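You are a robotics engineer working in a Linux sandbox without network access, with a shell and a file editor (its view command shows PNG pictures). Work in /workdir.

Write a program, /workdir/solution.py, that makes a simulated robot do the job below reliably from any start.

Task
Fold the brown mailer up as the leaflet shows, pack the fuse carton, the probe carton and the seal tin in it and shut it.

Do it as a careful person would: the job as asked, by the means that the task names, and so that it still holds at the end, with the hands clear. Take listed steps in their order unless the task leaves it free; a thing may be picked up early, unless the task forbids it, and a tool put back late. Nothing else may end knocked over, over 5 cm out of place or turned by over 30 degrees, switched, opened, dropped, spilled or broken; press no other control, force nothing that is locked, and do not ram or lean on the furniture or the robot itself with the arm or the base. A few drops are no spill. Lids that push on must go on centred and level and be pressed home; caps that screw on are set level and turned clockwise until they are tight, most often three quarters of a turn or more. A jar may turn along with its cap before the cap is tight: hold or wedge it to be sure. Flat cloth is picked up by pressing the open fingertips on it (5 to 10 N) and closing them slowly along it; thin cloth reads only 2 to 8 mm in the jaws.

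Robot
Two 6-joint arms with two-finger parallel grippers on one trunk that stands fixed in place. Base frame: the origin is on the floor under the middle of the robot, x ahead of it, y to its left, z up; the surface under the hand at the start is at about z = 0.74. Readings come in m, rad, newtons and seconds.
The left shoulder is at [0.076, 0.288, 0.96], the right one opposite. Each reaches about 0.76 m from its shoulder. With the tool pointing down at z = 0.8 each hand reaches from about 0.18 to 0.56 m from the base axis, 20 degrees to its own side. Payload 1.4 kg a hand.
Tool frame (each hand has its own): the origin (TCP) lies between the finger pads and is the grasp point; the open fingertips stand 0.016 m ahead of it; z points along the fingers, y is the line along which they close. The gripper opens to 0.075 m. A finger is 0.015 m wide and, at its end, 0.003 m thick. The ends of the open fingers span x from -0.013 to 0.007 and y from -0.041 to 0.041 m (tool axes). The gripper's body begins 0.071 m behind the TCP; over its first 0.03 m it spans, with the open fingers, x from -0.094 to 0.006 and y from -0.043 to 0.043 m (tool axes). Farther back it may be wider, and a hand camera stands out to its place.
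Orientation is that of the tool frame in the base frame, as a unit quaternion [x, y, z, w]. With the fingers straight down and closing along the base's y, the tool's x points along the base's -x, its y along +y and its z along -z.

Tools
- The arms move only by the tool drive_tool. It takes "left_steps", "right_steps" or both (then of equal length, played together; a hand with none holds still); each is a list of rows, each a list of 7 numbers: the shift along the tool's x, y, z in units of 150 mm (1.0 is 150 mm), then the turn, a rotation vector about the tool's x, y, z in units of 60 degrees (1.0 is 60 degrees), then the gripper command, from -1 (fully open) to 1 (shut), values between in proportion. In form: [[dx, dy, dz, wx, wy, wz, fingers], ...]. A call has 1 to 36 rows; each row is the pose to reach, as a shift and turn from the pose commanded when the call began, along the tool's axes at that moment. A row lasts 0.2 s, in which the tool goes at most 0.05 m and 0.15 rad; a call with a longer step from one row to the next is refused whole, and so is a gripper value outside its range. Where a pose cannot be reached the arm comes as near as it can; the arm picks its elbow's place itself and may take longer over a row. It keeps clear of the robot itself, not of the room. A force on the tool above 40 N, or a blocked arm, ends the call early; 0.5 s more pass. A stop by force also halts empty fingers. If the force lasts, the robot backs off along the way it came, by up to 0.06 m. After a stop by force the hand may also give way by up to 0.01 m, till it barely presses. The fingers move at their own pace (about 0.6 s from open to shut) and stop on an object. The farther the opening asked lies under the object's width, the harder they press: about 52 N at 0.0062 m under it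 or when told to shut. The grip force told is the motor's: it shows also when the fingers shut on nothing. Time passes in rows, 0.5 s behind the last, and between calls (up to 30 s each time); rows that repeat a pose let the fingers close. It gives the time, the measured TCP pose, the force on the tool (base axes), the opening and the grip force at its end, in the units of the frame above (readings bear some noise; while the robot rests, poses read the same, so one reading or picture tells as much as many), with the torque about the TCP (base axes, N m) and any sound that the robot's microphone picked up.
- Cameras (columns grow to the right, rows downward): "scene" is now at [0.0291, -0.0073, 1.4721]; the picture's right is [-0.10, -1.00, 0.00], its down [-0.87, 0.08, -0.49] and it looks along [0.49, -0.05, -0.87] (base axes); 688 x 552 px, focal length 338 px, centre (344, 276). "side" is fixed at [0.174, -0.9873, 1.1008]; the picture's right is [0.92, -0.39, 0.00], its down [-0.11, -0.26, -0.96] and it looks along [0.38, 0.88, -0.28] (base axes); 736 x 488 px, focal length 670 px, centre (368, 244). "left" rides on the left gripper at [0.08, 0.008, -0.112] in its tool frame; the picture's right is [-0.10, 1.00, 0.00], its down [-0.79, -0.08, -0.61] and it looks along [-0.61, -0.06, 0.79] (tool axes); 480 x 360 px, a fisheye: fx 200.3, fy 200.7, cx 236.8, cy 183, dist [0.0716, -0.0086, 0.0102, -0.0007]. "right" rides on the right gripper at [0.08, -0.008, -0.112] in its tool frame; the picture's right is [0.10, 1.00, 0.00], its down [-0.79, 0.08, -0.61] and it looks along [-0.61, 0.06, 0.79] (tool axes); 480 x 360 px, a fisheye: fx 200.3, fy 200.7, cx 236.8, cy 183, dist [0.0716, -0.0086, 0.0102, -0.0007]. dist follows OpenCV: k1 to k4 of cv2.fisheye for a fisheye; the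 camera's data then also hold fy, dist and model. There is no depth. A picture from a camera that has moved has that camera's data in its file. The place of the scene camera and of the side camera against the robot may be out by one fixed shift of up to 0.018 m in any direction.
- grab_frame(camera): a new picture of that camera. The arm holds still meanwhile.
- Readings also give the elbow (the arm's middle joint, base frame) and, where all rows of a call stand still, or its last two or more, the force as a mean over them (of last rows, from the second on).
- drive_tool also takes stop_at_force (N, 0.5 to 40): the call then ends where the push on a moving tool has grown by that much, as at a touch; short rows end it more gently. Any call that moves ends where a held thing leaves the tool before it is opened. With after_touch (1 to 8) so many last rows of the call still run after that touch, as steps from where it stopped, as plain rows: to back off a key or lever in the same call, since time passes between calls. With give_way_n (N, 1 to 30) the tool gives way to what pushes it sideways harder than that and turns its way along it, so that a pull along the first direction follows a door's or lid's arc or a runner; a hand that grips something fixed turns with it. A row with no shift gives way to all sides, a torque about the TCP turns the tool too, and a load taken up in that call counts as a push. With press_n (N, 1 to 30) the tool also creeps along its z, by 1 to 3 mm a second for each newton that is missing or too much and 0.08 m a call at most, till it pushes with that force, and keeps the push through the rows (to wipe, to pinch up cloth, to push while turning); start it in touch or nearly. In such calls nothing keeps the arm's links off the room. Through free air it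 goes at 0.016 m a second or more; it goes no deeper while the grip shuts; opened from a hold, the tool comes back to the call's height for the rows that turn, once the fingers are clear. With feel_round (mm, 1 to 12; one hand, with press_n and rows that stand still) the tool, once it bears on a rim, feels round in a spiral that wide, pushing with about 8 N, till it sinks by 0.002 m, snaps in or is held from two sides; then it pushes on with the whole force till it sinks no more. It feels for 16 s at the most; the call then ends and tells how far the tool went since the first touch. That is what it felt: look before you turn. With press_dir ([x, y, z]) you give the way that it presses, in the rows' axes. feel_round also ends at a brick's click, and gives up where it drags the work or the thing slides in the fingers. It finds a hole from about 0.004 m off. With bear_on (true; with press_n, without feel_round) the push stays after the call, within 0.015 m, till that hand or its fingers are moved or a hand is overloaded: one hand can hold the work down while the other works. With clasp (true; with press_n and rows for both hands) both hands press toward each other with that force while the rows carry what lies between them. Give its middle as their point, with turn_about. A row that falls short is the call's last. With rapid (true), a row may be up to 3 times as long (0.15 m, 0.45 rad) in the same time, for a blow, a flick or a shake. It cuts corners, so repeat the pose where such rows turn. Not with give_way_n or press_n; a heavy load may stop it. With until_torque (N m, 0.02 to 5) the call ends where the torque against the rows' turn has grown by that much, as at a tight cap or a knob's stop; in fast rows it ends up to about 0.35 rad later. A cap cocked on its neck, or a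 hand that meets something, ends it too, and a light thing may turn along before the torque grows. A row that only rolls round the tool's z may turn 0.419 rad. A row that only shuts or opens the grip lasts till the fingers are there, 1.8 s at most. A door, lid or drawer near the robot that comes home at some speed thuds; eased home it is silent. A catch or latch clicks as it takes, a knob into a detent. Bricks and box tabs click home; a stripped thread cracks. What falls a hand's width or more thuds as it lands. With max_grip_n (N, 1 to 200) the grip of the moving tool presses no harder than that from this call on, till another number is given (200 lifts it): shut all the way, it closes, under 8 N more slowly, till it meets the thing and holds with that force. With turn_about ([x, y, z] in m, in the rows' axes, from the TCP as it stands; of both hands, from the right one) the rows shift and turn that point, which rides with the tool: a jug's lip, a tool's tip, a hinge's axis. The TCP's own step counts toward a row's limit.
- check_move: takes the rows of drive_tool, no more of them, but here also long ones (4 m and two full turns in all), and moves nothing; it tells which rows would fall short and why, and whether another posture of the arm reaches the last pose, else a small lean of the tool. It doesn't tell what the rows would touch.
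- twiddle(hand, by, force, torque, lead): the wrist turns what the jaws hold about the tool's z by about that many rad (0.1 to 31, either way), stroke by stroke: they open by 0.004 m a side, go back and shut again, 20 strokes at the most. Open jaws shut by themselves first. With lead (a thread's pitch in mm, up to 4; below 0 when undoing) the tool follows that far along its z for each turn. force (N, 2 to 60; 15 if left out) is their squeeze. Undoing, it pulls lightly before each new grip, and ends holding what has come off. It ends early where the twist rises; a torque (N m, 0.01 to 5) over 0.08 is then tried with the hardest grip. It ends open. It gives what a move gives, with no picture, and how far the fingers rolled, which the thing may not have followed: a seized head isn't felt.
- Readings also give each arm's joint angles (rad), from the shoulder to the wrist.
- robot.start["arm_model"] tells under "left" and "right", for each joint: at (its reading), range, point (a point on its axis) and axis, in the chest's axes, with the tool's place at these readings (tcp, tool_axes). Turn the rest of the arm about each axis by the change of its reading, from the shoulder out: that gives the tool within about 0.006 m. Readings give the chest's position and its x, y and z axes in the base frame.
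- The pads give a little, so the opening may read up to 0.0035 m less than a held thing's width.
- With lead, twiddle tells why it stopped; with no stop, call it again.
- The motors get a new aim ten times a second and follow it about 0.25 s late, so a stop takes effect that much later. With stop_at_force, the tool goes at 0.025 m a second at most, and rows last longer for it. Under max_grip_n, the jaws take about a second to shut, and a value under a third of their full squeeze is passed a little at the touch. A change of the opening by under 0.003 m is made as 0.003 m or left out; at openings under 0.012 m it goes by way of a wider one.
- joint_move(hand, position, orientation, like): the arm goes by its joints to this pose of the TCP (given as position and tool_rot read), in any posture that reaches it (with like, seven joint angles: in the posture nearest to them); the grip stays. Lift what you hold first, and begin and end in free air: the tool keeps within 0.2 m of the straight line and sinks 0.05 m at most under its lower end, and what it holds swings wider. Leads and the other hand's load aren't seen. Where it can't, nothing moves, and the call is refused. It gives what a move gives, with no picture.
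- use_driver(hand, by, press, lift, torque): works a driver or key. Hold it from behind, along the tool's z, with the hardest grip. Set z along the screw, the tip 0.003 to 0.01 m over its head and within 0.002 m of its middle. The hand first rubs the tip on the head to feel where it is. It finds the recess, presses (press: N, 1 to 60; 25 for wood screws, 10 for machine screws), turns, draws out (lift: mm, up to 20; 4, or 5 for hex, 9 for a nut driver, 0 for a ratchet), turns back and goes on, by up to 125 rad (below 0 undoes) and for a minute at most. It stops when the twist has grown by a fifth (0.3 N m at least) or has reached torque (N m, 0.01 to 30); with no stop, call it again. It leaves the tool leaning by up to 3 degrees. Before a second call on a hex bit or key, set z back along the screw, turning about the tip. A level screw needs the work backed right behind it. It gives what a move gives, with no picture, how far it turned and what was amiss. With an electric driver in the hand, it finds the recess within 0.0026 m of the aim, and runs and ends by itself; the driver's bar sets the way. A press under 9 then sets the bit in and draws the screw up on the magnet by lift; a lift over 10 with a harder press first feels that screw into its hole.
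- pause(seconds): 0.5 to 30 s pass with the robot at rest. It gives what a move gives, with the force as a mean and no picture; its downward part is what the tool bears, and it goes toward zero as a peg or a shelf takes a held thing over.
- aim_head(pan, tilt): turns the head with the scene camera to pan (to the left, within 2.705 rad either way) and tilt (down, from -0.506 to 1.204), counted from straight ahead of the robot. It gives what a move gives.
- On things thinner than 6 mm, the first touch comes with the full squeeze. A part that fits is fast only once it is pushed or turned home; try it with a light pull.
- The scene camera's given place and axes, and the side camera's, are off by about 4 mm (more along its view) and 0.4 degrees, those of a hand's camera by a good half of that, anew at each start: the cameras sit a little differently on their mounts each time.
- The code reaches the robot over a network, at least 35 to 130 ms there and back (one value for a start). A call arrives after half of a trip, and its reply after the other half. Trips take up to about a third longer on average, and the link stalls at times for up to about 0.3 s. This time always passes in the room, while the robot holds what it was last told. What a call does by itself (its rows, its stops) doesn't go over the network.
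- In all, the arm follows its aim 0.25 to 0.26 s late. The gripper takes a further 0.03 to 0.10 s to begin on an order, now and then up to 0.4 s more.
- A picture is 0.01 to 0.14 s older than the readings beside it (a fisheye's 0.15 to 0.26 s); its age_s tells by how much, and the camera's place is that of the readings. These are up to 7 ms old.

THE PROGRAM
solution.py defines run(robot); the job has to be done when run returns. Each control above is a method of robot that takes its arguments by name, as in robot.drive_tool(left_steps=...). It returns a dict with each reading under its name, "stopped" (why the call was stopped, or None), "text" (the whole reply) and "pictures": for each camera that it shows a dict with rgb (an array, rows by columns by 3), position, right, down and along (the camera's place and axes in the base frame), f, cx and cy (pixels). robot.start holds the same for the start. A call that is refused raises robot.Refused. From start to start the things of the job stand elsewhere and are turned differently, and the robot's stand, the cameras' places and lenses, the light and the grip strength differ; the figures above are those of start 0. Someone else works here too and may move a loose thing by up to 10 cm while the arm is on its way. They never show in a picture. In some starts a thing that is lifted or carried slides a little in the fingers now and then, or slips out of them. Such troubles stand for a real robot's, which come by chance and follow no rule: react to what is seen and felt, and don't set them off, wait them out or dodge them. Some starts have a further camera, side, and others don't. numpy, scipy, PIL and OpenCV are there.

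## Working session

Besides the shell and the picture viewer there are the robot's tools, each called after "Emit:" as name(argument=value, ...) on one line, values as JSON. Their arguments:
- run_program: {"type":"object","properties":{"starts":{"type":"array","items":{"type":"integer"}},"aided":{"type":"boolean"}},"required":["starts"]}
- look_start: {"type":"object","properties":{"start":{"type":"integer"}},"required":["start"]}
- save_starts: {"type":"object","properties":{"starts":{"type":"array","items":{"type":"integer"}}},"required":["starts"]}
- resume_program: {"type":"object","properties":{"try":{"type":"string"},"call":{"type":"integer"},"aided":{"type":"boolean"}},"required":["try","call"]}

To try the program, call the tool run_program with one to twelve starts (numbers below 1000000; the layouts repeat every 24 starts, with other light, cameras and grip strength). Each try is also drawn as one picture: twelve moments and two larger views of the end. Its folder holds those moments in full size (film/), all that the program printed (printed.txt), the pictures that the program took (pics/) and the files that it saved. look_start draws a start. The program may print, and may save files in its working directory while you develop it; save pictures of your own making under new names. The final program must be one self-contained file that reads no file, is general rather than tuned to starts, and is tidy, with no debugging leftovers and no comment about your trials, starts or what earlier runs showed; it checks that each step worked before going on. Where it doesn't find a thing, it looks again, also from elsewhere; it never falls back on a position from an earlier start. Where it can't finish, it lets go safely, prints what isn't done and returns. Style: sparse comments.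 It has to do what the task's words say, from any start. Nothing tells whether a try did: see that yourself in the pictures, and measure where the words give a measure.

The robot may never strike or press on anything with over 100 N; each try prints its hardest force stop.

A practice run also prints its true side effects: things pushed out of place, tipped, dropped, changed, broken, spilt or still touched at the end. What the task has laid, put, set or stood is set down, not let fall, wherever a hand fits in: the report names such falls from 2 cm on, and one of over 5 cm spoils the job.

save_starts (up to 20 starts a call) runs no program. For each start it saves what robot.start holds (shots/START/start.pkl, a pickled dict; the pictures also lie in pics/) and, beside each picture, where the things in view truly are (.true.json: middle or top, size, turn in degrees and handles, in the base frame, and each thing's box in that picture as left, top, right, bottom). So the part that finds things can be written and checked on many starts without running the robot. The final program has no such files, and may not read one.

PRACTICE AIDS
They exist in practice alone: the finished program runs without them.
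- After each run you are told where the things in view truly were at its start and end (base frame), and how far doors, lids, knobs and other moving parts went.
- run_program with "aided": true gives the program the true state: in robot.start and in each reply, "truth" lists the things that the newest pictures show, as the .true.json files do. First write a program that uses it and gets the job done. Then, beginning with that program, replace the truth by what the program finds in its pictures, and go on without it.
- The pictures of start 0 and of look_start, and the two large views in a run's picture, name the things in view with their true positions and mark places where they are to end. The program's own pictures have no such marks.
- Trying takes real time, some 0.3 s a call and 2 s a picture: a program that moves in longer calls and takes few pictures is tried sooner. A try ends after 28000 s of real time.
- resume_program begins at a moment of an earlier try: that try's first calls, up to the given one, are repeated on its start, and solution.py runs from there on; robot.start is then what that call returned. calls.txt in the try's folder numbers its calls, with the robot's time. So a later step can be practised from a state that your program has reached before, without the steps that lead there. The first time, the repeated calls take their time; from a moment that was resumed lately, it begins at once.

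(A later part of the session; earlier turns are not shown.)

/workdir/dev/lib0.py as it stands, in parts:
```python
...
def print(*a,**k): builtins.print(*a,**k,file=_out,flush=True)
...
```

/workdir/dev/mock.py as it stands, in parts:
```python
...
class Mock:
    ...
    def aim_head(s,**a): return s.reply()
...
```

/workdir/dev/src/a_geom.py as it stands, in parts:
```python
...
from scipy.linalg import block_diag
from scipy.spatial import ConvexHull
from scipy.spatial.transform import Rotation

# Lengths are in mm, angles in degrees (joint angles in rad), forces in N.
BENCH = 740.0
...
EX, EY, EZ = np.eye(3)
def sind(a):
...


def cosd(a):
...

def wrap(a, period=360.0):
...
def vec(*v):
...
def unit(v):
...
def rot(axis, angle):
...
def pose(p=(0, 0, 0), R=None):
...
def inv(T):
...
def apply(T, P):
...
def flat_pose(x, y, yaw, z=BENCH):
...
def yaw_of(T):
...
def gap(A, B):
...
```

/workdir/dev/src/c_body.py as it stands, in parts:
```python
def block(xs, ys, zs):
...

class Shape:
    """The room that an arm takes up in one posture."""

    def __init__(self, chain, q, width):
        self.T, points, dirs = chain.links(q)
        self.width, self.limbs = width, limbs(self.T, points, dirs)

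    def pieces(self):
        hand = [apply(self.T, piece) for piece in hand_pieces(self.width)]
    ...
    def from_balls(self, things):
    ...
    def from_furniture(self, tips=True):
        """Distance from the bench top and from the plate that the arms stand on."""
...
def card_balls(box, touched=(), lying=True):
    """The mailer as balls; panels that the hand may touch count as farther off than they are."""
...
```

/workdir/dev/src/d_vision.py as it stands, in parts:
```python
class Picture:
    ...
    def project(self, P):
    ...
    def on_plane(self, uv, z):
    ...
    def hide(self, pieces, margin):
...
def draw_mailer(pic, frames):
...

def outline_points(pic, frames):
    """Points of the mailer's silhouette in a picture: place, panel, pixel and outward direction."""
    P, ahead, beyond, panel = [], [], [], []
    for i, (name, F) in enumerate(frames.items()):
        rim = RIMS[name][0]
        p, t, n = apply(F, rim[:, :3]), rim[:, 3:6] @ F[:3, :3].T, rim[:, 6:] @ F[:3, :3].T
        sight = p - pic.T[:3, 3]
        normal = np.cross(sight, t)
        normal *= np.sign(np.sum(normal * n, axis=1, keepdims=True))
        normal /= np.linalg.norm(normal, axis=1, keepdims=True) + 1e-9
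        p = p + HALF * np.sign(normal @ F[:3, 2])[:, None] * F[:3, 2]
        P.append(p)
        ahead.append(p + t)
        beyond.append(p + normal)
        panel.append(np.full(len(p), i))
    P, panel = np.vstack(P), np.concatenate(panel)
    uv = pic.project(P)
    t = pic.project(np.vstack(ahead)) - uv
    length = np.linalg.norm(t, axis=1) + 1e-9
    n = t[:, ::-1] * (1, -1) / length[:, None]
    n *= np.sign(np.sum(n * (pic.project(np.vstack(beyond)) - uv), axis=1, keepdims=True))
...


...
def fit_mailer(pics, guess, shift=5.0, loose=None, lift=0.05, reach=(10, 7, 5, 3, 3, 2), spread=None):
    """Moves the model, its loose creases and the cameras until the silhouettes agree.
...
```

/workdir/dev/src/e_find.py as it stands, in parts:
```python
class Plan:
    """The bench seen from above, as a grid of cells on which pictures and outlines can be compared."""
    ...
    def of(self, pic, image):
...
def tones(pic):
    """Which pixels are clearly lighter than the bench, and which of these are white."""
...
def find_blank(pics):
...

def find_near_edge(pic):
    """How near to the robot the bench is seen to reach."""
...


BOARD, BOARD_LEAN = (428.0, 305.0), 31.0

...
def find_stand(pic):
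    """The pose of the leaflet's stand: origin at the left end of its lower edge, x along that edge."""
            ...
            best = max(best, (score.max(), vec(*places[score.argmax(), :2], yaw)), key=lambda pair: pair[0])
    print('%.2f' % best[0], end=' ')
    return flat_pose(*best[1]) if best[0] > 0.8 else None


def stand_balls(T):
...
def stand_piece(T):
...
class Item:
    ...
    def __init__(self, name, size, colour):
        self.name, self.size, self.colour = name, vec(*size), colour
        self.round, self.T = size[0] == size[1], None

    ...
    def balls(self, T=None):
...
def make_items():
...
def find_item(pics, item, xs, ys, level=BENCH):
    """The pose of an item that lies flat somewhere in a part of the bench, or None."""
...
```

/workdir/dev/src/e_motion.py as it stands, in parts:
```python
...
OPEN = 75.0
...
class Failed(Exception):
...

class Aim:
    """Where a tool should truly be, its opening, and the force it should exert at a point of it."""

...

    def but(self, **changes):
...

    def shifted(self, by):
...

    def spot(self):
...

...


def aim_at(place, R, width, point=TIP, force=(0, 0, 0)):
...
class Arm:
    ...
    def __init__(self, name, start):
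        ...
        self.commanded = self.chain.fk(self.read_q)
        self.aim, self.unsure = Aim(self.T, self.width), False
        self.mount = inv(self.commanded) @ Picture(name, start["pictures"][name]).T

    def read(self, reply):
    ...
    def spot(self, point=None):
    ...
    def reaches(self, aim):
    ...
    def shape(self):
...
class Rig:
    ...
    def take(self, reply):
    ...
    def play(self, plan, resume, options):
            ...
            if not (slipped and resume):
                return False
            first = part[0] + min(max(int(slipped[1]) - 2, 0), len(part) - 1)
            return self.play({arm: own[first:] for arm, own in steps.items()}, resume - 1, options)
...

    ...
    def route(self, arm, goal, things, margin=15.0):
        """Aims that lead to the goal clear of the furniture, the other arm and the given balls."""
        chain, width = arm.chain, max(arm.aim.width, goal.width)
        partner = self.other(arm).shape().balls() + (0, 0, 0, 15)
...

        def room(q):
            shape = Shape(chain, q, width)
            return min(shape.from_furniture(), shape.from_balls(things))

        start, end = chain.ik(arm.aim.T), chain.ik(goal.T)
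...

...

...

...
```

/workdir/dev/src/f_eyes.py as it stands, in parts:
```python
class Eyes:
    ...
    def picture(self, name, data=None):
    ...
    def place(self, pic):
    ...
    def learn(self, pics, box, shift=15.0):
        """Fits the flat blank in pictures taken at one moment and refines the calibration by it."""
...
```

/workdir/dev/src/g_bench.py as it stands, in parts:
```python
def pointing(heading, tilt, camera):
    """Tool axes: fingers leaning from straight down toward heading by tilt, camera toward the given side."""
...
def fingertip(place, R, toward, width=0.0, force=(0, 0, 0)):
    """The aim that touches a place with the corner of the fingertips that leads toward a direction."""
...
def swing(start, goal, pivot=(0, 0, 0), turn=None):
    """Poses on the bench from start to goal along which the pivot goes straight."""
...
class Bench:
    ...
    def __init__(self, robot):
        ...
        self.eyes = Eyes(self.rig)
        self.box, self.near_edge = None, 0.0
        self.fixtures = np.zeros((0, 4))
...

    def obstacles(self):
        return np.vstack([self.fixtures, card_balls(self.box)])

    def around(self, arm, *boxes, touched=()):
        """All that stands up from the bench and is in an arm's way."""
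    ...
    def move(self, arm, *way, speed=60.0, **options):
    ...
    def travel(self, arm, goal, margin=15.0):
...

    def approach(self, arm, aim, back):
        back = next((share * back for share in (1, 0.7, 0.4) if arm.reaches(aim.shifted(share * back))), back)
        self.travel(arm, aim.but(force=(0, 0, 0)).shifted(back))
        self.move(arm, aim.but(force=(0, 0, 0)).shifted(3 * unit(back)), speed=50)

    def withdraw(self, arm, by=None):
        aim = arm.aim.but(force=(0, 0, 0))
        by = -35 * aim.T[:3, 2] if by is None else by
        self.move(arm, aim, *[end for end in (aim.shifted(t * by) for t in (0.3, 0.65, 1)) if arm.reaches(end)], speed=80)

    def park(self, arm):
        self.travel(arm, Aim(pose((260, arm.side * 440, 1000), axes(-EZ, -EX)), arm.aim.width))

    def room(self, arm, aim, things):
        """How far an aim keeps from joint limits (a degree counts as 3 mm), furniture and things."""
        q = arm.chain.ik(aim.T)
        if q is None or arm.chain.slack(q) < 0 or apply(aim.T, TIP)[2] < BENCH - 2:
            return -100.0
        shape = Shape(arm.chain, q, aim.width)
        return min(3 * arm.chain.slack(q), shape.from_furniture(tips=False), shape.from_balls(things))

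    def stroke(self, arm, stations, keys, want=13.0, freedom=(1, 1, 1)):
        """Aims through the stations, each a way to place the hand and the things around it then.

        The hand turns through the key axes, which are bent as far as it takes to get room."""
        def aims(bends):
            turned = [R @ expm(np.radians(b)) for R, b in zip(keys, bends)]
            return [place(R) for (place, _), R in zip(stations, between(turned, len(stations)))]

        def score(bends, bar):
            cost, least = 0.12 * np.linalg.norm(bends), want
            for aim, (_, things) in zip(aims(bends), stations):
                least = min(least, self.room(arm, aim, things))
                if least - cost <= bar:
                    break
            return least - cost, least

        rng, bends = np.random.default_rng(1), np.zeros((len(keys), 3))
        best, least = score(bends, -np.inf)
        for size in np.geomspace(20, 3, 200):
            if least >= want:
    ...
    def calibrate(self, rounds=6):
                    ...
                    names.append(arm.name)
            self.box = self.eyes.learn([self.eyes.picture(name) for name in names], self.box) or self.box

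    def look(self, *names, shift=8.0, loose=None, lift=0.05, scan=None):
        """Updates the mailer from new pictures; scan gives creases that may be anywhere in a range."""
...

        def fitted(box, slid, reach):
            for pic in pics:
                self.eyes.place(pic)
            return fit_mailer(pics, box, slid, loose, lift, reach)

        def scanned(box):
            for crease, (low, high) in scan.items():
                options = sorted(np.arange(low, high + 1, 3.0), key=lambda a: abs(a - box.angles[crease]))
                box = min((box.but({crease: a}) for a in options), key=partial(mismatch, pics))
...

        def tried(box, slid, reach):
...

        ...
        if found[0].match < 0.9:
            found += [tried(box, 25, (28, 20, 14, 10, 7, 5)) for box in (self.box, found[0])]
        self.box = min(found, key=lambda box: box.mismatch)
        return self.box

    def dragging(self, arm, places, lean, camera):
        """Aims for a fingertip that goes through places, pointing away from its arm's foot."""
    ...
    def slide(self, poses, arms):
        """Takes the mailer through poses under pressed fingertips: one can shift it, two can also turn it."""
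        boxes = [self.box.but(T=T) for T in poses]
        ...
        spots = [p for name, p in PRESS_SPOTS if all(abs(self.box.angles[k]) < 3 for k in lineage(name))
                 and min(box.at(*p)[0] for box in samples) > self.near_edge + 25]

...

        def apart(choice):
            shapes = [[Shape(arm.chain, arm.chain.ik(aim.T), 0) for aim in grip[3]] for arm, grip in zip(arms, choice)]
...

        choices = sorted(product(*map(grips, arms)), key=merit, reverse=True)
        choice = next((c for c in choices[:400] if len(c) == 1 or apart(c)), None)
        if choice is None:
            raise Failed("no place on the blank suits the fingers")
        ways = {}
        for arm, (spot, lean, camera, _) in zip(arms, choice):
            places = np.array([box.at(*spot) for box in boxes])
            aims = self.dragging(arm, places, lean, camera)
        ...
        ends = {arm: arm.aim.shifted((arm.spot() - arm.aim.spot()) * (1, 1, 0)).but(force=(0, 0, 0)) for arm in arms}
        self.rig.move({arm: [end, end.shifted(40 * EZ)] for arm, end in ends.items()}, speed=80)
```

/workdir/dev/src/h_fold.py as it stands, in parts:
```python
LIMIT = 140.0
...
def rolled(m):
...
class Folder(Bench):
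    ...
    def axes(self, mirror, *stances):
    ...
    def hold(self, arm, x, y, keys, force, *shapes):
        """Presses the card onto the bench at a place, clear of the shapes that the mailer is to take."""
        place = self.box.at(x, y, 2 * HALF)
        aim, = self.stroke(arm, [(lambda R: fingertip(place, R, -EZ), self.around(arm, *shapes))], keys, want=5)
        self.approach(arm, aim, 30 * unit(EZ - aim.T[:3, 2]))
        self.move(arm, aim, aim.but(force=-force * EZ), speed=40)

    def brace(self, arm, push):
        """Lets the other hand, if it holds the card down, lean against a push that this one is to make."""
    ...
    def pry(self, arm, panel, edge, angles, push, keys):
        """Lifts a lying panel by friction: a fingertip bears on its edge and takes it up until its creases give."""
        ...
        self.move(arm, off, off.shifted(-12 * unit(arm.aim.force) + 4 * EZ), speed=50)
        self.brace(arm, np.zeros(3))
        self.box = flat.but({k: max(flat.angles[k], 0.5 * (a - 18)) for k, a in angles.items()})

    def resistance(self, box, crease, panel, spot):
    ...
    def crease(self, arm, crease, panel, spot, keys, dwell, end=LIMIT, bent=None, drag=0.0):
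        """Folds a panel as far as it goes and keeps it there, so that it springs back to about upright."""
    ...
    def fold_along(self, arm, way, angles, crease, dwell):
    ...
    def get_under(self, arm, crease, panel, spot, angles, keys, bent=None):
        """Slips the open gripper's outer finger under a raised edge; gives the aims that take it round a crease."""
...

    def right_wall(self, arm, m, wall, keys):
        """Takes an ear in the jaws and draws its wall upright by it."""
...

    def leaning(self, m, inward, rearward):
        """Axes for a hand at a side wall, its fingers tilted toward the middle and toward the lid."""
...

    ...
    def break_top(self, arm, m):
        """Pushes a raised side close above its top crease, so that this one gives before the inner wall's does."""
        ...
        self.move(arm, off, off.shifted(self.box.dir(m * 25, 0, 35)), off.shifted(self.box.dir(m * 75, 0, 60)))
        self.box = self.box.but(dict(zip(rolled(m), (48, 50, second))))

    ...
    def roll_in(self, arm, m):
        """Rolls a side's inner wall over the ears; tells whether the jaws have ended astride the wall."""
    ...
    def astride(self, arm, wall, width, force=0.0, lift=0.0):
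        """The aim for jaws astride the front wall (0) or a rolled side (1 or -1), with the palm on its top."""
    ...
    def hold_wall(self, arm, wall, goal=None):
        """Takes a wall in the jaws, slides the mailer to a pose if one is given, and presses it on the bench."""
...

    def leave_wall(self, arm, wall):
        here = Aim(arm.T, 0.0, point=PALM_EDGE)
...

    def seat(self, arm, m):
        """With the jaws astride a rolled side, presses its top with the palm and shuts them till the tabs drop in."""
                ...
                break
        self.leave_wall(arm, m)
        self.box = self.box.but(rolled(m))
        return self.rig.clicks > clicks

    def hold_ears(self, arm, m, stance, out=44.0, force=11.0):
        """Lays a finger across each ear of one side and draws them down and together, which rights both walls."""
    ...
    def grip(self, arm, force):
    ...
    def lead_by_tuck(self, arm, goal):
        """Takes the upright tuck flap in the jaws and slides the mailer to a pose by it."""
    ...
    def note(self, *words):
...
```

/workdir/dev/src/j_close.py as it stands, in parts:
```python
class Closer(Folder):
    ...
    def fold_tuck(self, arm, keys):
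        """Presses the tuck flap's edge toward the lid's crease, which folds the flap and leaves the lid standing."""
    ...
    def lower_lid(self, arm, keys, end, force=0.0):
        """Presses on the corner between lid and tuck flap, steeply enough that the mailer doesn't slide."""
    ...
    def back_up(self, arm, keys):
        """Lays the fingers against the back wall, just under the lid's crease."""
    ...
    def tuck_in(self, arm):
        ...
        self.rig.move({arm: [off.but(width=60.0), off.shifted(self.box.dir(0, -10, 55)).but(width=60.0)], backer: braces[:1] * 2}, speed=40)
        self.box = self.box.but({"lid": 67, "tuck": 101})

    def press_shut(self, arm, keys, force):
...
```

```bash
cd /workdir/dev; cp -r src /workdir/dev/src_0230; python3 - <<'EOF'
def sub(path, a, b, n=1):
    s=open(path).read(); assert a in s,(path,a); open(path,'w').write(s.replace(a,b) if n==0 else s.replace(a,b,n))
def cut(path,a,b,new):
    s=open(path).read(); i=s.index(a); j=s.index(b,i) if b else len(s); open(path,'w').write(s[:i]+new+s[j:])

sub('src/a_geom.py','from scipy.spatial import ConvexHull\n','from scipy.spatial import ConvexHull\nfrom scipy.spatial.distance import cdist\n')
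sub('src/c_body.py','''class Shape:''','''def apart(first, second):
    return (cdist(first[:, :3], second[:, :3]) - first[:, 3:] - second[:, 3]).min()


class Shape:''')
sub('src/d_vision.py','''def outline_points(''','''def relocate(pic, box):
    """The mailer, shifted and turned to where its silhouette covers most of the card in a picture."""
    seen = np.pad(((2 * pic.card.astype(np.float32) - 1) * (pic.hidden == 0))[::2, ::2], 32)
    best = (-np.inf, box)
    for turn in range(-42, 43, 6):
        T = box.T @ pose(R=rot(EZ, turn))
        score = cv2.matchTemplate(seen, draw_mailer(pic, box.but(T=T).frames())[::2, ::2].astype(np.float32), cv2.TM_CCORR)
        shift = 2 * (vec(*np.unravel_index(score.argmax(), score.shape))[::-1] - 32)
        T[:3, 3] = pic.on_plane(pic.project(T[:3, 3]) + shift, BENCH)
        best = max(best, (score.max(), box.but(T=T)), key=lambda pair: pair[0])
    return best[1]


def outline_points(''')

f='src/e_find.py'
sub(f,"    print('%.2f' % best[0], end=' ')\n","")
sub(f,"best[0] > 0.8","best[0] > 2")
cut(f,'def find_near_edge','BOARD, BOARD_LEAN','''def find_bench(pic):
    """How near to the robot and how far to its left the bench is seen to reach."""
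    light, white = tones(pic)

    def floor_lines(plan, axis):
        floor, bench = (plan.of(pic, mask & ~pic.card).sum(axis) for mask in (white, ~light))
        return plan.points.mean(axis)[(floor > 0.4 * bench) & (floor > 70), axis]

    near = max(floor_lines(Plan(2.0, 0, (150, 380), (-350, 450)), 0), default=179) + 6
    return near, min(floor_lines(Plan(2.0, 0, (near + 30, near + 480), (400, 800)), 1), default=800) - 6


''')
sub(f,"self.round, self.T = size[0] == size[1], None","self.round, self.T, self.packed = size[0] == size[1], None, False")

f='src/e_motion.py'
sub(f,'''class Aim:''','''class Moved(Failed):
    """The thing that a hand was making for is no longer where it was."""


class Aim:''')
sub(f,"        self.aim, self.unsure = Aim(self.T, self.width), False\n","        self.aim, self.unsure = Aim(self.T, self.width), False\n        self.engaged, self.cargo = False, None\n")
sub(f,'''            return min(shape.from_furniture(), shape.from_balls(things))
''','''            least = min(shape.from_furniture(), shape.from_balls(things))
            if arm.cargo is None:
                return least
            cargo = balls(apply(shape.T, arm.cargo[:, :3]), arm.cargo[0, 3])
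            return min(least, apart(cargo, things), (cargo[:, 2] - cargo[:, 3]).min() - BENCH)
''')
sub(f,"chain, width = arm.chain, max(arm.aim.width, goal.width)","chain, width = arm.chain, max(arm.width, goal.width)")

f='src/g_bench.py'
cut(f,"        self.box, self.near_edge = None, 0.0","    def obstacles",'''        self.box, self.items = None, make_items()
        self.stand, self.limits = None, None
        self.standing = balls(block(range(560, 700, 40), range(-700, 0, 40), range(760, 1000, 40)), 30.0)
        self.rng = np.random.default_rng(0)

    @property
    def fixtures(self):
        return np.vstack([self.standing] + [item.balls() for item in self.items if item.T is not None and not item.packed])

''')
sub(f,"        return np.vstack([self.fixtures, card_balls(self.box)])","        return self.fixtures if self.box is None else np.vstack([self.fixtures, card_balls(self.box)])")
cut(f,"    def approach","    def room",'''    def approach(self, arm, aim, back):
        """Brings a hand to just before its aim, making sure on the way that the mailer has stayed put."""
        back = next((share * back for share in (1, 0.7, 0.4) if arm.reaches(aim.shifted(share * back))), back)
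        self.free(arm)
        self.travel(arm, aim.but(force=(0, 0, 0)).shifted(back))
        if not self.rig.other(arm).engaged:
            planned = self.box
            shift, turn = gap(planned.T, self.look("scene", arm.name).T)
            if shift > 4 or turn > 2.5:
                raise Moved("the mailer has moved")
        arm.engaged = True
        self.move(arm, aim.but(force=(0, 0, 0)).shifted(3 * unit(back)), speed=50)

    def withdraw(self, arm, by=None):
        aim = arm.aim.but(force=(0, 0, 0))
        by = -35 * aim.T[:3, 2] if by is None else by
        self.move(arm, aim, *[end for end in (aim.shifted(t * by) for t in (0.3, 0.65, 1)) if arm.reaches(end)], speed=80)
        arm.engaged = False

    def free(self, arm):
        """Takes a hand off whatever it presses on or holds."""
        if not arm.engaged:
            return
        here = Aim(arm.T, arm.aim.width, point=arm.aim.point)
        if arm.width > here.width + 1.5:
            self.move(arm, here, here.shifted(3 * EZ).but(width=min(arm.width + 26, OPEN)), max_grip_n=200, still=2)
        else:
            self.move(arm, here, speed=80, still=0)
        self.withdraw(arm, (85 if arm.aim.width > here.width else 45) * unit(EZ - here.T[:3, 2]))

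    def park(self, *arms):
        arms = arms or sorted(self.rig.arms.values(), key=lambda arm: -arm.T[2, 3])
        for arm in arms:
            self.free(arm)
        for arm in arms:
            aside = Aim(pose((230, arm.side * 520, 1000), axes(-EZ, vec(-1, -arm.side * 0.7, 0))), arm.aim.width)
            if gap(arm.T, aside.T)[0] > 20:
                self.travel(arm, aside)

''')
sub(f,'''            self.box = self.eyes.learn([self.eyes.picture(name) for name in names], self.box) or self.box
''','''            fitted = self.eyes.learn([self.eyes.picture(name) for name in names], self.box)
            self.box = fitted or self.look()
''')
cut(f,"    def look(","        def fitted(",'''    def look(self, *names, shift=8.0, loose=None, scan=None, guesses=()):
        """Updates the mailer from new pictures; scan gives ranges for creases, guesses whole sets of angles."""
        self.pics = pics = [self.eyes.picture(name) for name in names or ["scene"]]
        scan = scan or {}
        loose = {k: 1.5 for k in ("front", "back", "lid", "tuck") if self.box.angles[k] > 5} | dict.fromkeys(scan, 4) | (loose or {})

''')
sub(f,"return fit_mailer(pics, box, slid, loose, lift, reach)","return fit_mailer(pics, box, slid, loose, reach=reach)")
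sub(f,'''        def scanned(box):
''','''        def scanned(box):
            box = min([box] + [box.but(angles) for angles in guesses], key=partial(mismatch, pics))
''')
sub(f,"for box in (self.box, found[0])]","for box in (self.box, found[0])]\n        if max(box.match for box in found) < 0.8:\n            found.append(tried(relocate(pics[0], self.box), 25, (14, 10, 7, 5)))")
sub(f,"self.near_edge + 25","self.limits[0][0] + 25")
sub(f,"        def apart(choice):","        def roomy(choice):")
sub(f,"len(c) == 1 or apart(c)","len(c) == 1 or roomy(c)")
sub(f,"""for arm, end in ends.items()}, speed=80)
""","""for arm, end in ends.items()}, speed=80)
        for arm in arms:
            arm.engaged = False
""")
sub(f,'''        ways = {}
        for arm, (spot''','''        ways = {}
        self.park(*[arm for arm in self.rig.arms.values() if arm not in arms[:1]])
        for arm, (spot''')

f='src/h_fold.py'
sub(f,'''        place = self.box.at(x, y, 2 * HALF)
        aim, =''','''        place = self.box.at(x, y, 2 * HALF)
        if arm.engaged and np.linalg.norm(arm.spot() - place) < 12:
            return
        self.park(self.rig.other(arm))
        self.free(arm)
        aim, =''')
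sub(f,'''        self.brace(arm, np.zeros(3))
''','''        self.brace(arm, np.zeros(3))
        self.withdraw(arm, 10 * EZ - 40 * inward)
''')
cut(f,"    def leave_wall","    def seat","")
sub(f,"        self.leave_wall(arm, m)\n","        self.free(arm)\n")
cut(f,"    def right_wall","    def leaning","")
sub(f,'''        self.box = self.box.but(dict(zip(rolled(m), (48, 50, second))))''','''        self.box, arm.engaged = self.box.but(dict(zip(rolled(m), (48, 42, second + 12)))), False''')
f='src/j_close.py'
sub(f,'''        self.box = self.box.but({"lid": 67, "tuck": 101})''','''        self.box, arm.engaged = self.box.but({"lid": 67, "tuck": 101}), False''')
EOF
cat > src/k_pack.py <<'EOF'


GRIP = 8.0


def grasp(T, width, lean, slide, skew=0.0, tilt=0.0):
    """The aim for jaws across an item at the pose T, with the fingers leaning along its x."""
    R = T[:3, :3] @ rot(EZ, skew) @ rot(EX, tilt) @ pointing(EX, lean, -EX)
    return aim_at(apply(T, (slide, 0, 2.5 + 8.5 * sind(lean) + width / 2 * abs(sind(tilt)))), R, width)


class Packer(Closer):
    """The ways of finding and moving the things that go into the mailer."""

    def find(self, items, *names, reach=np.inf):
        """Updates items from new pictures, looking no farther than reach from where they were."""
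        pics = [self.eyes.picture(name) for name in names or ["scene"]]
        frames = self.box.frames()
        walls = [apply(frames[k], [(*p, 0) for p in PANELS[k][3]]) for k in ("front", "outer+", "outer-") if self.box.angles[k] > 60]
        for pic in pics:
            pic.hide([stand_piece(self.stand)] + walls, 1)
        for item in items:
            old, window = item.T, self.limits
            if old is not None:
                window = [(max(low, at - reach), min(high, at + reach)) for (low, high), at in zip(window, old[:2, 3])]
            item.T = find_item(pics, item, *window)
            if item.T is None:
                continue
            if old is not None and abs(wrap(yaw_of(item.T) - yaw_of(old))) > 90:
                item.T = item.T @ pose(R=rot(EZ, 180))
            x, y, _ = np.abs(apply(inv(self.box.T), item.corners())).T
            if walls and x.mean() < FLOOR_X and y.mean() < FLOOR_Y:
                item.T[2, 3] += 2 * HALF
            item.packed = bool(walls) and x.max() < 78 and apply(inv(self.box.T), item.corners())[:, 1].min() > -50 and y.max() < 63
        self.note("found")
        return all(item.T is not None for item in items)

    def seek(self, item):
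        """Finds an item anew, if need be with the hands' cameras from several places."""
        if self.find([item]):
            return
        self.park()
        if self.find([item]):
            return
        for x, y in ((330, 60), (330, 380), (420, 250)):
            for arm in self.rig.arms.values():
                self.travel(arm, Aim(pose((x, arm.side * y, BENCH + 290), pointing(EX, 25, -EX)), OPEN))
                seen = self.find([item], arm.name)
                self.park(arm)
                if seen:
                    return
        raise Failed(f"the {item.name} is nowhere to be seen")

    def choose_grasp(self, arm, item, goals):
        """A grasp that has room where the item lies and along one of the goals, each a list of its poses."""
        start, item.T = item.T, None
        things = self.around(arm)
        item.T, width = start, item.size[1]
        options = list(product(range(0, 360, 20) if item.round else (0, 180), (22, 12, 32, 2, 42), (24, 12),
                               [0] if item.round else (0, -10, 10, -22), (0, -14, 14, -26, 26), (0, -12, 12)))

        def cost(option):
            _, lean, spare, slide, skew, tilt = option
            return 0.05 * abs(lean - 20) - 0.15 * spare + 0.1 * abs(slide) + 0.25 * abs(skew) + 0.35 * abs(tilt)

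        for need in (9, 4, 0):
            ends = {}
            for heading, lean, spare, slide, skew, tilt in sorted(options, key=cost):
                turned = pose(R=rot(EZ, heading))
                opening = min(width / cosd(skew) + spare + 0.6 * abs(skew), OPEN)
                aim = grasp(start @ turned, opening, lean, slide, skew, tilt)
                if not arm.reaches(aim.shifted(35 * EZ)) or self.room(arm, aim, things) < need:
                    continue
                if (lean, slide) not in ends:
                    ways = ([grasp(T, width + 7, lean, slide) for T in goal] for goal in goals)
                    ends[lean, slide] = next((way for way in ways if all(self.room(arm, end, things) >= need - 6 for end in way)), None)
                if ends[lean, slide]:
                    return aim, ends[lean, slide]
        return None

    def pick(self, arm, item, aim):
        planned = item.T
        self.travel(arm, aim.shifted(35 * EZ))
        if not self.find([item], "scene", arm.name, reach=150):
            raise Moved(f"the {item.name} is gone")
        if item.round:
            item.T[:3, :3] = planned[:3, :3]
        shift, turn = gap(planned, item.T)
        if shift > 15 or turn > 15:
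            raise Moved(f"the {item.name} has moved")
        aim = aim.but(T=item.T @ inv(planned) @ aim.T)
        arm.engaged = True
        self.move(arm, aim.shifted(25 * EZ), aim.shifted(-5 * EZ), speed=40, still=2)
        self.note("down", arm)
        aim = aim.shifted((arm.spot() - aim.spot()) * EZ + 2.5 * EZ)
        self.move(arm, aim, still=0)
        self.grip(arm, GRIP)
        self.note("gripped", arm)
        arm.cargo = balls(apply(inv(aim.T), item.balls()[:, :3]), item.size[2] / 2)
        item.T, item.packed = None, False
        self.check_hold(arm, item)
        self.move(arm, arm.aim.shifted(35 * EZ), resume=0)

    def check_hold(self, arm, item):
        if not -7 < arm.width - item.size[1] < 4:
            raise Failed(f"the {item.name} is not in the jaws")

    def shift_item(self, arm, item, goals, by_way_of=None):
        """Picks an item up and sets it down along one of the goals; tells whether a grasp was found for that."""
        chosen = self.choose_grasp(arm, item, goals)
        if chosen is None:
            return False
        aim, way = chosen
        held = [end.but(width=0.0) for end in way]
        try:
            self.pick(arm, item, aim)
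            if by_way_of is not None:
                low = held[0].shifted(by_way_of - held[0].spot())
                if self.room(arm, low, self.around(arm)) > 25:
                    self.travel(arm, low)
            self.check_hold(arm, item)
            self.travel(arm, held[0])
            self.check_hold(arm, item)
            if by_way_of is not None:
                self.confirm(arm)
            self.move(arm, *held[1:], held[-1].shifted(-5 * EZ), speed=50, still=2, resume=0)
            self.note("set down", arm)
            self.move(arm, arm.aim.but(width=way[-1].width), max_grip_n=200, still=3)
            self.move(arm, way[-1].shifted(25 * EZ), way[0].shifted((way[-1].spot() - way[1].spot()) * (1, 1, 0)))
            arm.engaged = False
        except Failed:
            self.put_back(arm, item)
            raise
        finally:
            arm.cargo = None
        return True

    def put_back(self, arm, item):
        """Sets down whatever a hand may still hold, at a free place on the bench."""
        if arm.cargo is not None and arm.width > 8:
            hand = arm.aim.but(force=(0, 0, 0))
            above = hand.shifted(self.parking(arm, item)[0][0][:3, 3] + 5 * EZ - hand.spot())
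            self.travel(arm, above)
            self.move(arm, above.shifted(-38 * EZ), speed=40, resume=0)
        self.free(arm)

    def parking(self, arm, item, zone=None):
        """Goals for an item on its own side of the bench, clear of the other things and of a zone."""
        (near, _), (right, left) = self.limits
        others = np.vstack([self.standing, card_balls(self.box)] + [o.balls() for o in self.items if o is not item and o.T is not None])
        found = []
        for x, y in product(np.arange(near + 70, near + 330, 20), arm.side * np.arange(330, 660, 20)):
            outward = yaw_of(pose(R=axes(EZ, vec(x, y, 0) - arm.chain.points[0])))
            for turn in (0, -40, 40):
                T = flat_pose(x, y, outward + turn)
                corners = item.corners(T)
                if corners[:, 1].min() < right + 25 or corners[:, 1].max() > left - 25 or apart(item.balls(T), others) < 40:
                    continue
                if zone is None or (corners[:, :2] @ zone[:, :2].T + zone[:, 2]).max(1).min() > 10:
                    found.append((np.hypot(x - 330, abs(y) - 400) + 0.3 * abs(turn), [pose(35 * EZ) @ T, T]))
        if not found:
            raise Failed(f"there is no free place for the {item.name}")
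        return [goal for _, goal in sorted(found, key=lambda pair: pair[0])[:60]]

    def draw_near(self, arm, item):
        """Drags an item toward the arm's foot under a fingertip."""
        start, inward = item.T, unit((arm.chain.points[0] - item.T[:3, 3]) * (1, 1, 0))
        item.T = None
        things = self.around(arm)
        item.T = start
        places = [apply(start, (0, 0, item.size[2])) + t * inward for t in np.linspace(8, 108, 5)]
        ways = [self.dragging(arm, places, lean, camera) for lean in (35, 45, 55, 62) for camera in (0, -90, 90)]
        way = max(ways, key=lambda way: min(10, *[self.room(arm, aim, things) for aim in way + [way[0].shifted(20 * EZ)]]))
        self.travel(arm, way[0].shifted(20 * EZ))
        arm.engaged = True
        self.move(arm, way[0], way[0].but(force=-3 * EZ), *[aim.but(force=1.2 * inward - 3 * EZ) for aim in way], speed=40)
        self.free(arm)

    def hand_for(self, item):
        return self.rig.left if item.T[1, 3] > (60 if item.round else -60) else self.rig.right

    def set_aside(self, item, zone=None):
        arm = self.hand_for(item)
        self.park(self.rig.other(arm))
        if not self.shift_item(arm, item, self.parking(arm, item, zone)):
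            self.draw_near(arm, item)

    def pack(self, item, lowered_at, ends_at):
        """Lowers an item into the tray where there is room and slides it up to its place."""
        arm, height = self.hand_for(item), 2 * HALF
        for other in self.items:
            if other is not item and other.packed and apart(other.balls(), item.balls(self.box.T @ flat_pose(ends_at, 4, 90, height))) < -10:
                lowered_at, height = ends_at, height + other.size[2]
        goals = [[self.box.T @ flat_pose(x, y, heading, z) for x, y, z in
                  ((lowered_at, -8, 95), (lowered_at, 4, height + 26), (lowered_at, 4, height + 4), (ends_at, 4, height + 4), (ends_at, 4, height))]
                 for heading in ((90 + 90 * -arm.side, 90 + 75 * -arm.side) if item.round else [90])]
        self.park(self.rig.other(arm))
        if not self.shift_item(arm, item, goals, self.box.at(-arm.side * 220, -15, 40)):
            self.set_aside(item)
EOF
python3 - <<'EOF'
def sub(path, a, b, n=1):
    s=open(path).read(); assert a in s,(path,a); open(path,'w').write(s.replace(a,b,n))
f='/workdir/dev/src/g_bench.py'
sub(f,'''        if not self.rig.other(arm).engaged:
            planned = self.box
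            shift, turn = gap(planned.T, self.look("scene", arm.name).T)
            if shift > 4 or turn > 2.5:
                raise Moved("the mailer has moved")
''','''        if not self.rig.other(arm).engaged:
            self.confirm(arm)
''')
sub(f,'''    def withdraw(''','''    def confirm(self, arm, allowed=4.0):
        shift, turn = gap(self.box.T, self.look("scene", arm.name).T)
        if max(shift, 1.6 * turn) > allowed:
            raise Moved("the mailer has moved")

    def withdraw(''')
sub('/workdir/dev/src/k_pack.py','self.confirm(arm)','self.confirm(arm, 7.0)')
EOF
cat > src/z_job.py <<'EOF'


PIVOT = vec(0, 55, 0)
BLANK = np.vstack([ring for _, ring in RIMS.values()])
WORK_ZONE = block((200, 600), (-365, 330), [BENCH])


class Job(Packer):
    """The job, step by step; each step is checked in pictures and repeated where it fell short."""

    station = None

    def step(self, what, act, check, tries=3):
        left = 3 * tries
        while left > 0:
            try:
                self.keep_station()
                act()
            except Moved:
                left -= 1
                continue
            except Failed as trouble:
                print(f"trying to {what}: {trouble}")
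                self.park()
            left -= 3
            self.note(what)
            if check():
                return
        raise Failed(f"could not {what}")

    def shows(self, arm, crease, least, low, high, **more):
        return self.look("scene", arm.name, scan={crease: (low, high)}, **more).angles[crease] >= least

    def survey(self):
        self.park()
        for pan in (0.0, 0.35, -0.35, 0.0):
            self.rig.take(self.robot.aim_head(pan=pan, tilt=1.05))
            pic = self.eyes.picture("scene")
            self.box = self.box or find_blank([pic])
            self.stand = find_stand(pic) if self.stand is None else self.stand
            if self.box and self.stand is not None:
                break
        else:
            raise Failed("could not find the blank and the leaflet's stand")
        if pan:
            self.rig.take(self.robot.aim_head(pan=0.0, tilt=1.05))
        self.look(shift=20)
        self.calibrate(6)
        self.park()
        self.look()
        pic = self.pics[0]
        self.stand = next(T for T in (find_stand(pic), self.stand) if T is not None)
        near, left = find_bench(pic)
        self.limits = (near, near + 560), (apply(self.stand, BOARD[0] * EX)[1] - 40, left)
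        self.standing = stand_balls(self.stand)
        for item in self.items:
            self.seek(item)

    def clearance(self, T):
        rim = apply(T, BLANK)
        return min(apart(balls(rim, 0), self.standing[self.standing[:, 2] < BENCH + 10]), rim[:, 0].min() - 85)

    def hub(self):
        """Where the flat blank can be turned right round."""
        low = self.standing[self.standing[:, 2] < BENCH + 10]
        places = [vec(max(375, self.limits[0][0] + 100), y, BENCH) for y in range(0, 160, 10)]
        return max(places, key=lambda place: min(apart(balls([place], 275), low), 15))

    def clear_bench(self):
        """Sets the items aside that lie where the blank will pass or the hands will work."""
        disc = [self.hub() + 295 * rot(EZ, a) @ EX for a in range(0, 360, 15)]
        zone = ConvexHull(np.vstack([WORK_ZONE, disc, apply(self.box.T, BLANK)])[:, :2]).equations

        def clear(item):
            return (item.corners()[:, :2] @ zone[:, :2].T + zone[:, 2]).max(1).min() > 0

        def seen_clear(item):
            self.park()
            self.seek(item)
            return clear(item)

        for item in sorted(self.items, key=lambda item: item.T[0, 3]):
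            if not clear(item):
                self.step(f"set the {item.name} aside", lambda: self.set_aside(self.known(item), zone), partial(seen_clear, item), 5)

    def known(self, item):
        if item.T is None:
            self.seek(item)
        return item

    def slide_toward(self, goal):
        """One leg of the way on which the mailer, still mostly flat, is slid to a pose."""
        start, (left, right) = self.box.T, self.rig.arms.values()
        turn, flat = wrap(yaw_of(goal) - yaw_of(start)), self.box.angles["back"] < 20
        way = (self.hub() if flat and abs(turn) > 30 else apply(goal, PIVOT)) - apply(start, PIVOT)
        way *= min(1, 200 / (np.linalg.norm(way) + 1))
        legs = [(share, np.clip(turn, -most, most), [left, right]) for share, most in ((1, 65), (1, 45), (1, 25), (0.5, 25), (1, 0))]
        for share, angle, arms in legs + [(share, 0, [arm]) for share in (1, 0.5) for arm in (left, right)]:
            R = rot(EZ, yaw_of(start) + angle)
            poses = swing(start, pose(apply(start, PIVOT) + share * way - R @ PIVOT, R), PIVOT, angle)
            if flat and min(map(self.clearance, poses)) < min(5, self.clearance(start) - 2):
                continue
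            if self.slide(poses, arms):
                return
        raise Failed("no place on the card suits the fingers")

    def bring(self, goal, near=14.0):
        """Moves the mailer to a pose by the means that suit its state."""
        def there():
            shift, turn = gap(self.box.T, goal)
            return shift < near and turn < near / 3.5

        def leg():
            if self.box.angles["outer-"] > 80:
                self.hold_wall(self.rig.left, 0, goal)
            else:
                self.slide_toward(goal)

        def seen_there():
            self.park()
            self.look(shift=20)
            return there()

        self.station = None
        if not there():
            self.step("move the mailer", leg, seen_there, 10)
        self.station = goal

    def keep_station(self):
        if self.station is not None and self.box.angles["lid"] < 30:
            shift, turn = gap(self.box.T, self.station)
            if shift > 35 or turn > 12:
                self.park()
                self.bring(self.station)

    def raise_back(self):
        """With the lid to the right: starts the front wall and the tuck flap, and folds the back wall up."""
        left, right = self.rig.arms.values()

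        def start_front():
            self.hold(right, -25, -15, self.axes(-1, (-80, 50, 180)), 16)
            self.pry(left, "front", (-25, -129.3), {"front": 52}, 10, self.axes(-1, (90, 9, 180), (90, -5, 180)))

        def start_tuck():
            self.hold(left, 0, 195, self.axes(-1, (110, 55, 200)), 14)
            self.pry(right, "tuck", (0, TUCK_END), {"tuck": 46}, 10, self.axes(-1, (-90, 9, 180), (-90, -5, 180)))

        def lift_back():
            self.hold(left, 0, 20, self.axes(-1, (80, 50, 180)), 14)
            angles = np.linspace(self.box.angles["back"], 85, 12)
            way = self.get_under(right, "back", "tuck", (0, TUCK_END - 18), angles, self.axes(-1, (-90, 50, 180)), {"lid": 7})
            self.fold_along(right, way, angles, "back", 0)

        def crease_back():
            self.hold(left, 0, -48, self.axes(-1, (73, 65, 173)), 16, self.box.but({"back": LIMIT, "front": 0}))
            keys = self.axes(-1, (-87, 73, -170), (-90, 45, 180), (-49, 26, -173))
            self.crease(right, "back", "lid", (0, 200), keys, 20, bent={"lid": self.box.angles["lid"] + 5})
            self.withdraw(left, self.box.dir(0, -25, 25))
            self.park(left)

        flaps = {"lid": 4, "tuck": 4}
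        self.step("start the front wall", start_front, partial(self.shows, left, "front", 8, 0, 40), 4)
        self.step("start the tuck flap", start_tuck, partial(self.shows, right, "tuck", 9, 0, 30), 4)
        self.step("lift the back wall", lift_back, partial(self.shows, right, "back", 20, 0, 60, loose=flaps))
        self.step("fold the back wall", crease_back, partial(self.shows, right, "back", 68, 20, 100, loose=flaps))

    def turn_to_front(self):
        goal = flat_pose(440, 0, -90)

        def turned():
            self.park()
            return gap(self.look(shift=20, loose={"back": 4, "lid": 3, "front": 3}).T, goal)[1] < 25

        self.station = None
        self.step("turn the mailer", lambda: self.lead_by_tuck(self.rig.right, pose(-16 * EX) @ goal), turned, 2)
        self.bring(goal, 22.0)

    def raise_front(self):
        left, right = self.rig.arms.values()

        def crease_front():
            self.hold(left, 21, 25, self.axes(1, (10, 47, 180)), 14, self.box.but({"front": 138}))
            angles = np.linspace(self.box.angles["front"], 138, 12)
            keys = self.axes(1, (100, 45, 0), (134, 50, -7), (164, 57, -14))
            self.fold_along(right, self.get_under(right, "front", "front", (59, -116), angles, keys), angles, "front", 20)

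        self.step("fold the front wall", crease_front, partial(self.shows, right, "front", 55, 0, 100, loose={"back": 4}))

    def fold_ears(self, arm):
        m = -arm.side

        def fold(wall, ear):
            self.hold(self.rig.other(arm), -m * 15, 0, self.axes(m, (2, 40, 181)), 12)
            if wall == "front":
                y, end, keys = -84, 128, self.axes(m, (170, 60, -56), (158, 57, -76), (169, 40, -90))
            else:
                y, end, keys = 84, LIMIT, self.axes(m, (167, 59, -87), (131, 38, -102), (108, 29, -113))
            self.crease(arm, ear, ear, (m * 140, y), keys, 5, end, {wall: self.box.angles[wall] + 2}, 0.7)

        for wall in ("front", "back"):
            ear = wall + "_ear" + SIDE[m]
            self.step(f"fold the {arm.name} {wall} ear", partial(fold, wall, ear),
                      partial(self.shows, arm, ear, 65, 0, 100, loose={"front": 3, "back": 3}))

    def roll_side(self, arm):
        m, other = -arm.side, self.rig.other(arm)
        outer, top, inner = list(rolled(m))[:3]
        clicks = self.rig.clicks

        def hold_floor():
            self.hold(other, -m * 15, 0, self.axes(m, (12, 37, 175)), 15, self.box, self.box.but({outer: 100, inner: 80}))

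        def start():
            hold_floor()
            self.pry(arm, inner, (m * EDGE_X, 0), {inner: 46}, 9, self.axes(m, (110, 25, -90), (90, 30, -90)))

        def lift():
            hold_floor()
            angles = np.linspace(self.box.angles[outer], 88, 10)
            keys = self.axes(m, (168, 53, -94), (161, 50, -96), (134, 41, -109))
            self.fold_along(arm, self.get_under(arm, outer, inner, (m * 222, 0), angles, keys, {inner: 28, top: 8}), angles, outer, 3)

        def roll():
            self.free(other)
            if self.box.angles["outer" + SIDE[-m]] > 80:
                self.hold_wall(other, -m)
            else:
                self.hold_ears(other, -m, (0, 62, 180))
            if self.box.angles[top] < 20:
                self.break_top(arm, m)
                self.look("scene", arm.name, loose={outer: 5, top: 6, inner: 6})
            if self.box.angles[outer] > 80:
                above = self.astride(arm, m, 36.0)
                self.approach(arm, above, 55 * EZ - 30 * above.T[:3, 2])
            elif not self.roll_in(arm, m):
                raise Failed("the wall stuck")
            self.seat(arm, m)

        def locked():
            self.park()
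            if self.rig.clicks >= clicks + 2:
                self.box = self.box.but(rolled(m) | {"front": 88, "back": 88})
                return self.look()
            guesses = [{outer: a, top: b, inner: c} for a, b, c in product(range(30, 91, 15), range(0, 91, 22), range(15, 106, 22))]
            self.look(guesses=guesses, loose={outer: 6, top: 6, inner: 6, "front": 6, "back": 6})
            return False

        self.step(f"start the {arm.name} side", start, partial(self.shows, arm, inner, 8, 0, 40, loose={outer: 3}), 4)
        self.step(f"lift the {arm.name} side", lift, partial(self.shows, arm, outer, 30, 0, 70, loose={inner: 5}))
        self.step(f"roll the {arm.name} side in", roll, locked)

    def fill(self):
        def seen_packed(item):
            self.park()
            self.look()
            self.seek(item)
            return item.packed

        self.bring(flat_pose(405, 0, -90))
        for item, places in zip(self.items, ((-46, -46), (13, -1), (55, 43))):
            self.seek(item)
            self.step(f"pack the {item.name}", lambda: self.pack(self.known(item), *places), partial(seen_packed, item), 5)

    def shut(self):
        left, right = self.rig.arms.values()

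        def fold_wing(arm):
            m = -arm.side
            self.hold_wall(self.rig.other(arm), 0)
            self.look("scene", self.rig.other(arm).name)
            self.fold_wing(arm, m, self.axes(m, (175, 59, -105), (166, 65, -84), (132, 75, -78)))

        def square(wing):
            self.park()
            return self.look(scan={wing: (0, 120)}, loose={"lid": 6, "tuck": 4, wing: 6}).angles[wing] >= 90

        def tuck_in():
            self.park(right)
            if self.box.angles["lid"] < 33:
                self.lower_lid(left, self.axes(-1, (180, 45, -90)), 76)
                self.look("scene", "left", scan={"lid": (0, 60)}, loose={"tuck": 8})
            self.back_up(left, self.axes(1, (-15, 52, 180)))
            self.tuck_in(right)

        def tucked():
            self.withdraw(left)
            self.park(left)
            guesses = [{"lid": a, "tuck": b} for a, b in ((20, 60), (32, 60), (42, 60), (50, 68), (60, 105), (70, 102), (80, 96))]
            return self.look("scene", "right", guesses=guesses, loose={"lid": 8, "tuck": 8}).angles["tuck"] > 85

        def closed():
            self.park()
            return self.look(scan={"lid": (30, 92)}).angles["lid"] > 84

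        for arm in (right, left):
            self.step(f"fold the {arm.name} wing", partial(fold_wing, arm), partial(square, "wing" + SIDE[-arm.side]))
        self.step("fold the tuck flap", lambda: self.fold_tuck(left, self.axes(-1, (180, 45, -90))),
                  partial(self.shows, left, "tuck", 48, 10, 80, loose={"lid": 8}))
        self.step("tuck the flap in", tuck_in, tucked, 4)
        self.step("press the lid shut", lambda: self.press_shut(right, self.axes(1, (140, 35, -40)), 10), closed)

    def stages(self):
        left, right = self.rig.arms.values()
        return [
            ("finding the things", self.survey),
            ("making room", self.clear_bench),
            ("placing the blank", lambda: self.bring(flat_pose(385, 37, 180))),
            ("calibrating", lambda: self.calibrate(3)),
            ("the back wall", self.raise_back),
            ("turning the mailer", self.turn_to_front),
            ("the front wall", self.raise_front),
            ("the right ears", lambda: self.fold_ears(right)),
            ("the left ears", lambda: self.fold_ears(left)),
            ("the right side", lambda: self.roll_side(right)),
            ("the left side", lambda: self.roll_side(left)),
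            ("packing", self.fill),
            ("shutting the lid", self.shut),
        ]


def run(robot):
    job = Job(robot)
    stages = job.stages()
    try:
        while stages:
            stages[0][1]()
            stages.pop(0)
        print("The mailer is folded, packed and shut.")
    except (Failed, robot.Refused) as trouble:
        print(f"Stopped: {trouble}. Not done: {', '.join(name for name, _ in stages)}.")
        try:
            job.park()
        except (Failed, robot.Refused):
            print("The hands could not be taken back.")
EOF
python3 - <<'EOF'
def sub(path, a, b, n=1):
    s=open(path).read(); assert a in s,(path,a); open(path,'w').write(s.replace(a,b,n))
f='/workdir/dev/src/g_bench.py'
sub(f,'''            raise Failed("no place on the blank suits the fingers")
''','''            return False
''')
sub(f,'''            arm.engaged = False
''','''            arm.engaged = False
        return True
''')
sub(f,'''Takes the mailer through poses under pressed fingertips: one can shift it, two can also turn it."""''','''Takes the mailer through poses under pressed fingertips, if there are places on it that suit them."""''')
EOF
tail -22 src/g_bench.py
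```

```text
        ways = {}
        self.park(*[arm for arm in self.rig.arms.values() if arm not in arms[:1]])
        for arm, (spot, lean, camera, _) in zip(arms, choice):
            places = np.array([box.at(*spot) for box in boxes])
            aims = self.dragging(arm, places, lean, camera)
            pull = np.gradient(places, axis=0)
            pull /= np.linalg.norm(pull, axis=1, keepdims=True) + 1
            ways[arm] = [aim.but(force=8 * (0.45 * way - EZ)) for aim, way in zip(aims, pull)]
            self.approach(arm, aims[0], 30 * EZ)
        self.rig.move({arm: [way[0].but(force=-8 * EZ)] for arm, way in ways.items()}, speed=30)
        self.rig.move(ways, speed=70)
        for arm in arms:
            self.note("slid", arm)
        self.rig.move({arm: [arm.aim.shifted((arm.aim.spot() - arm.spot()) * (1, 1, 0))] for arm in arms}, speed=40)
        for arm in arms:
            self.note("slid on", arm)
        self.box = boxes[-1]
        ends = {arm: arm.aim.shifted((arm.spot() - arm.aim.spot()) * (1, 1, 0)).but(force=(0, 0, 0)) for arm in arms}
        self.rig.move({arm: [end, end.shifted(40 * EZ)] for arm, end in ends.items()}, speed=80)
        for arm in arms:
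            arm.engaged = False
        return True
```

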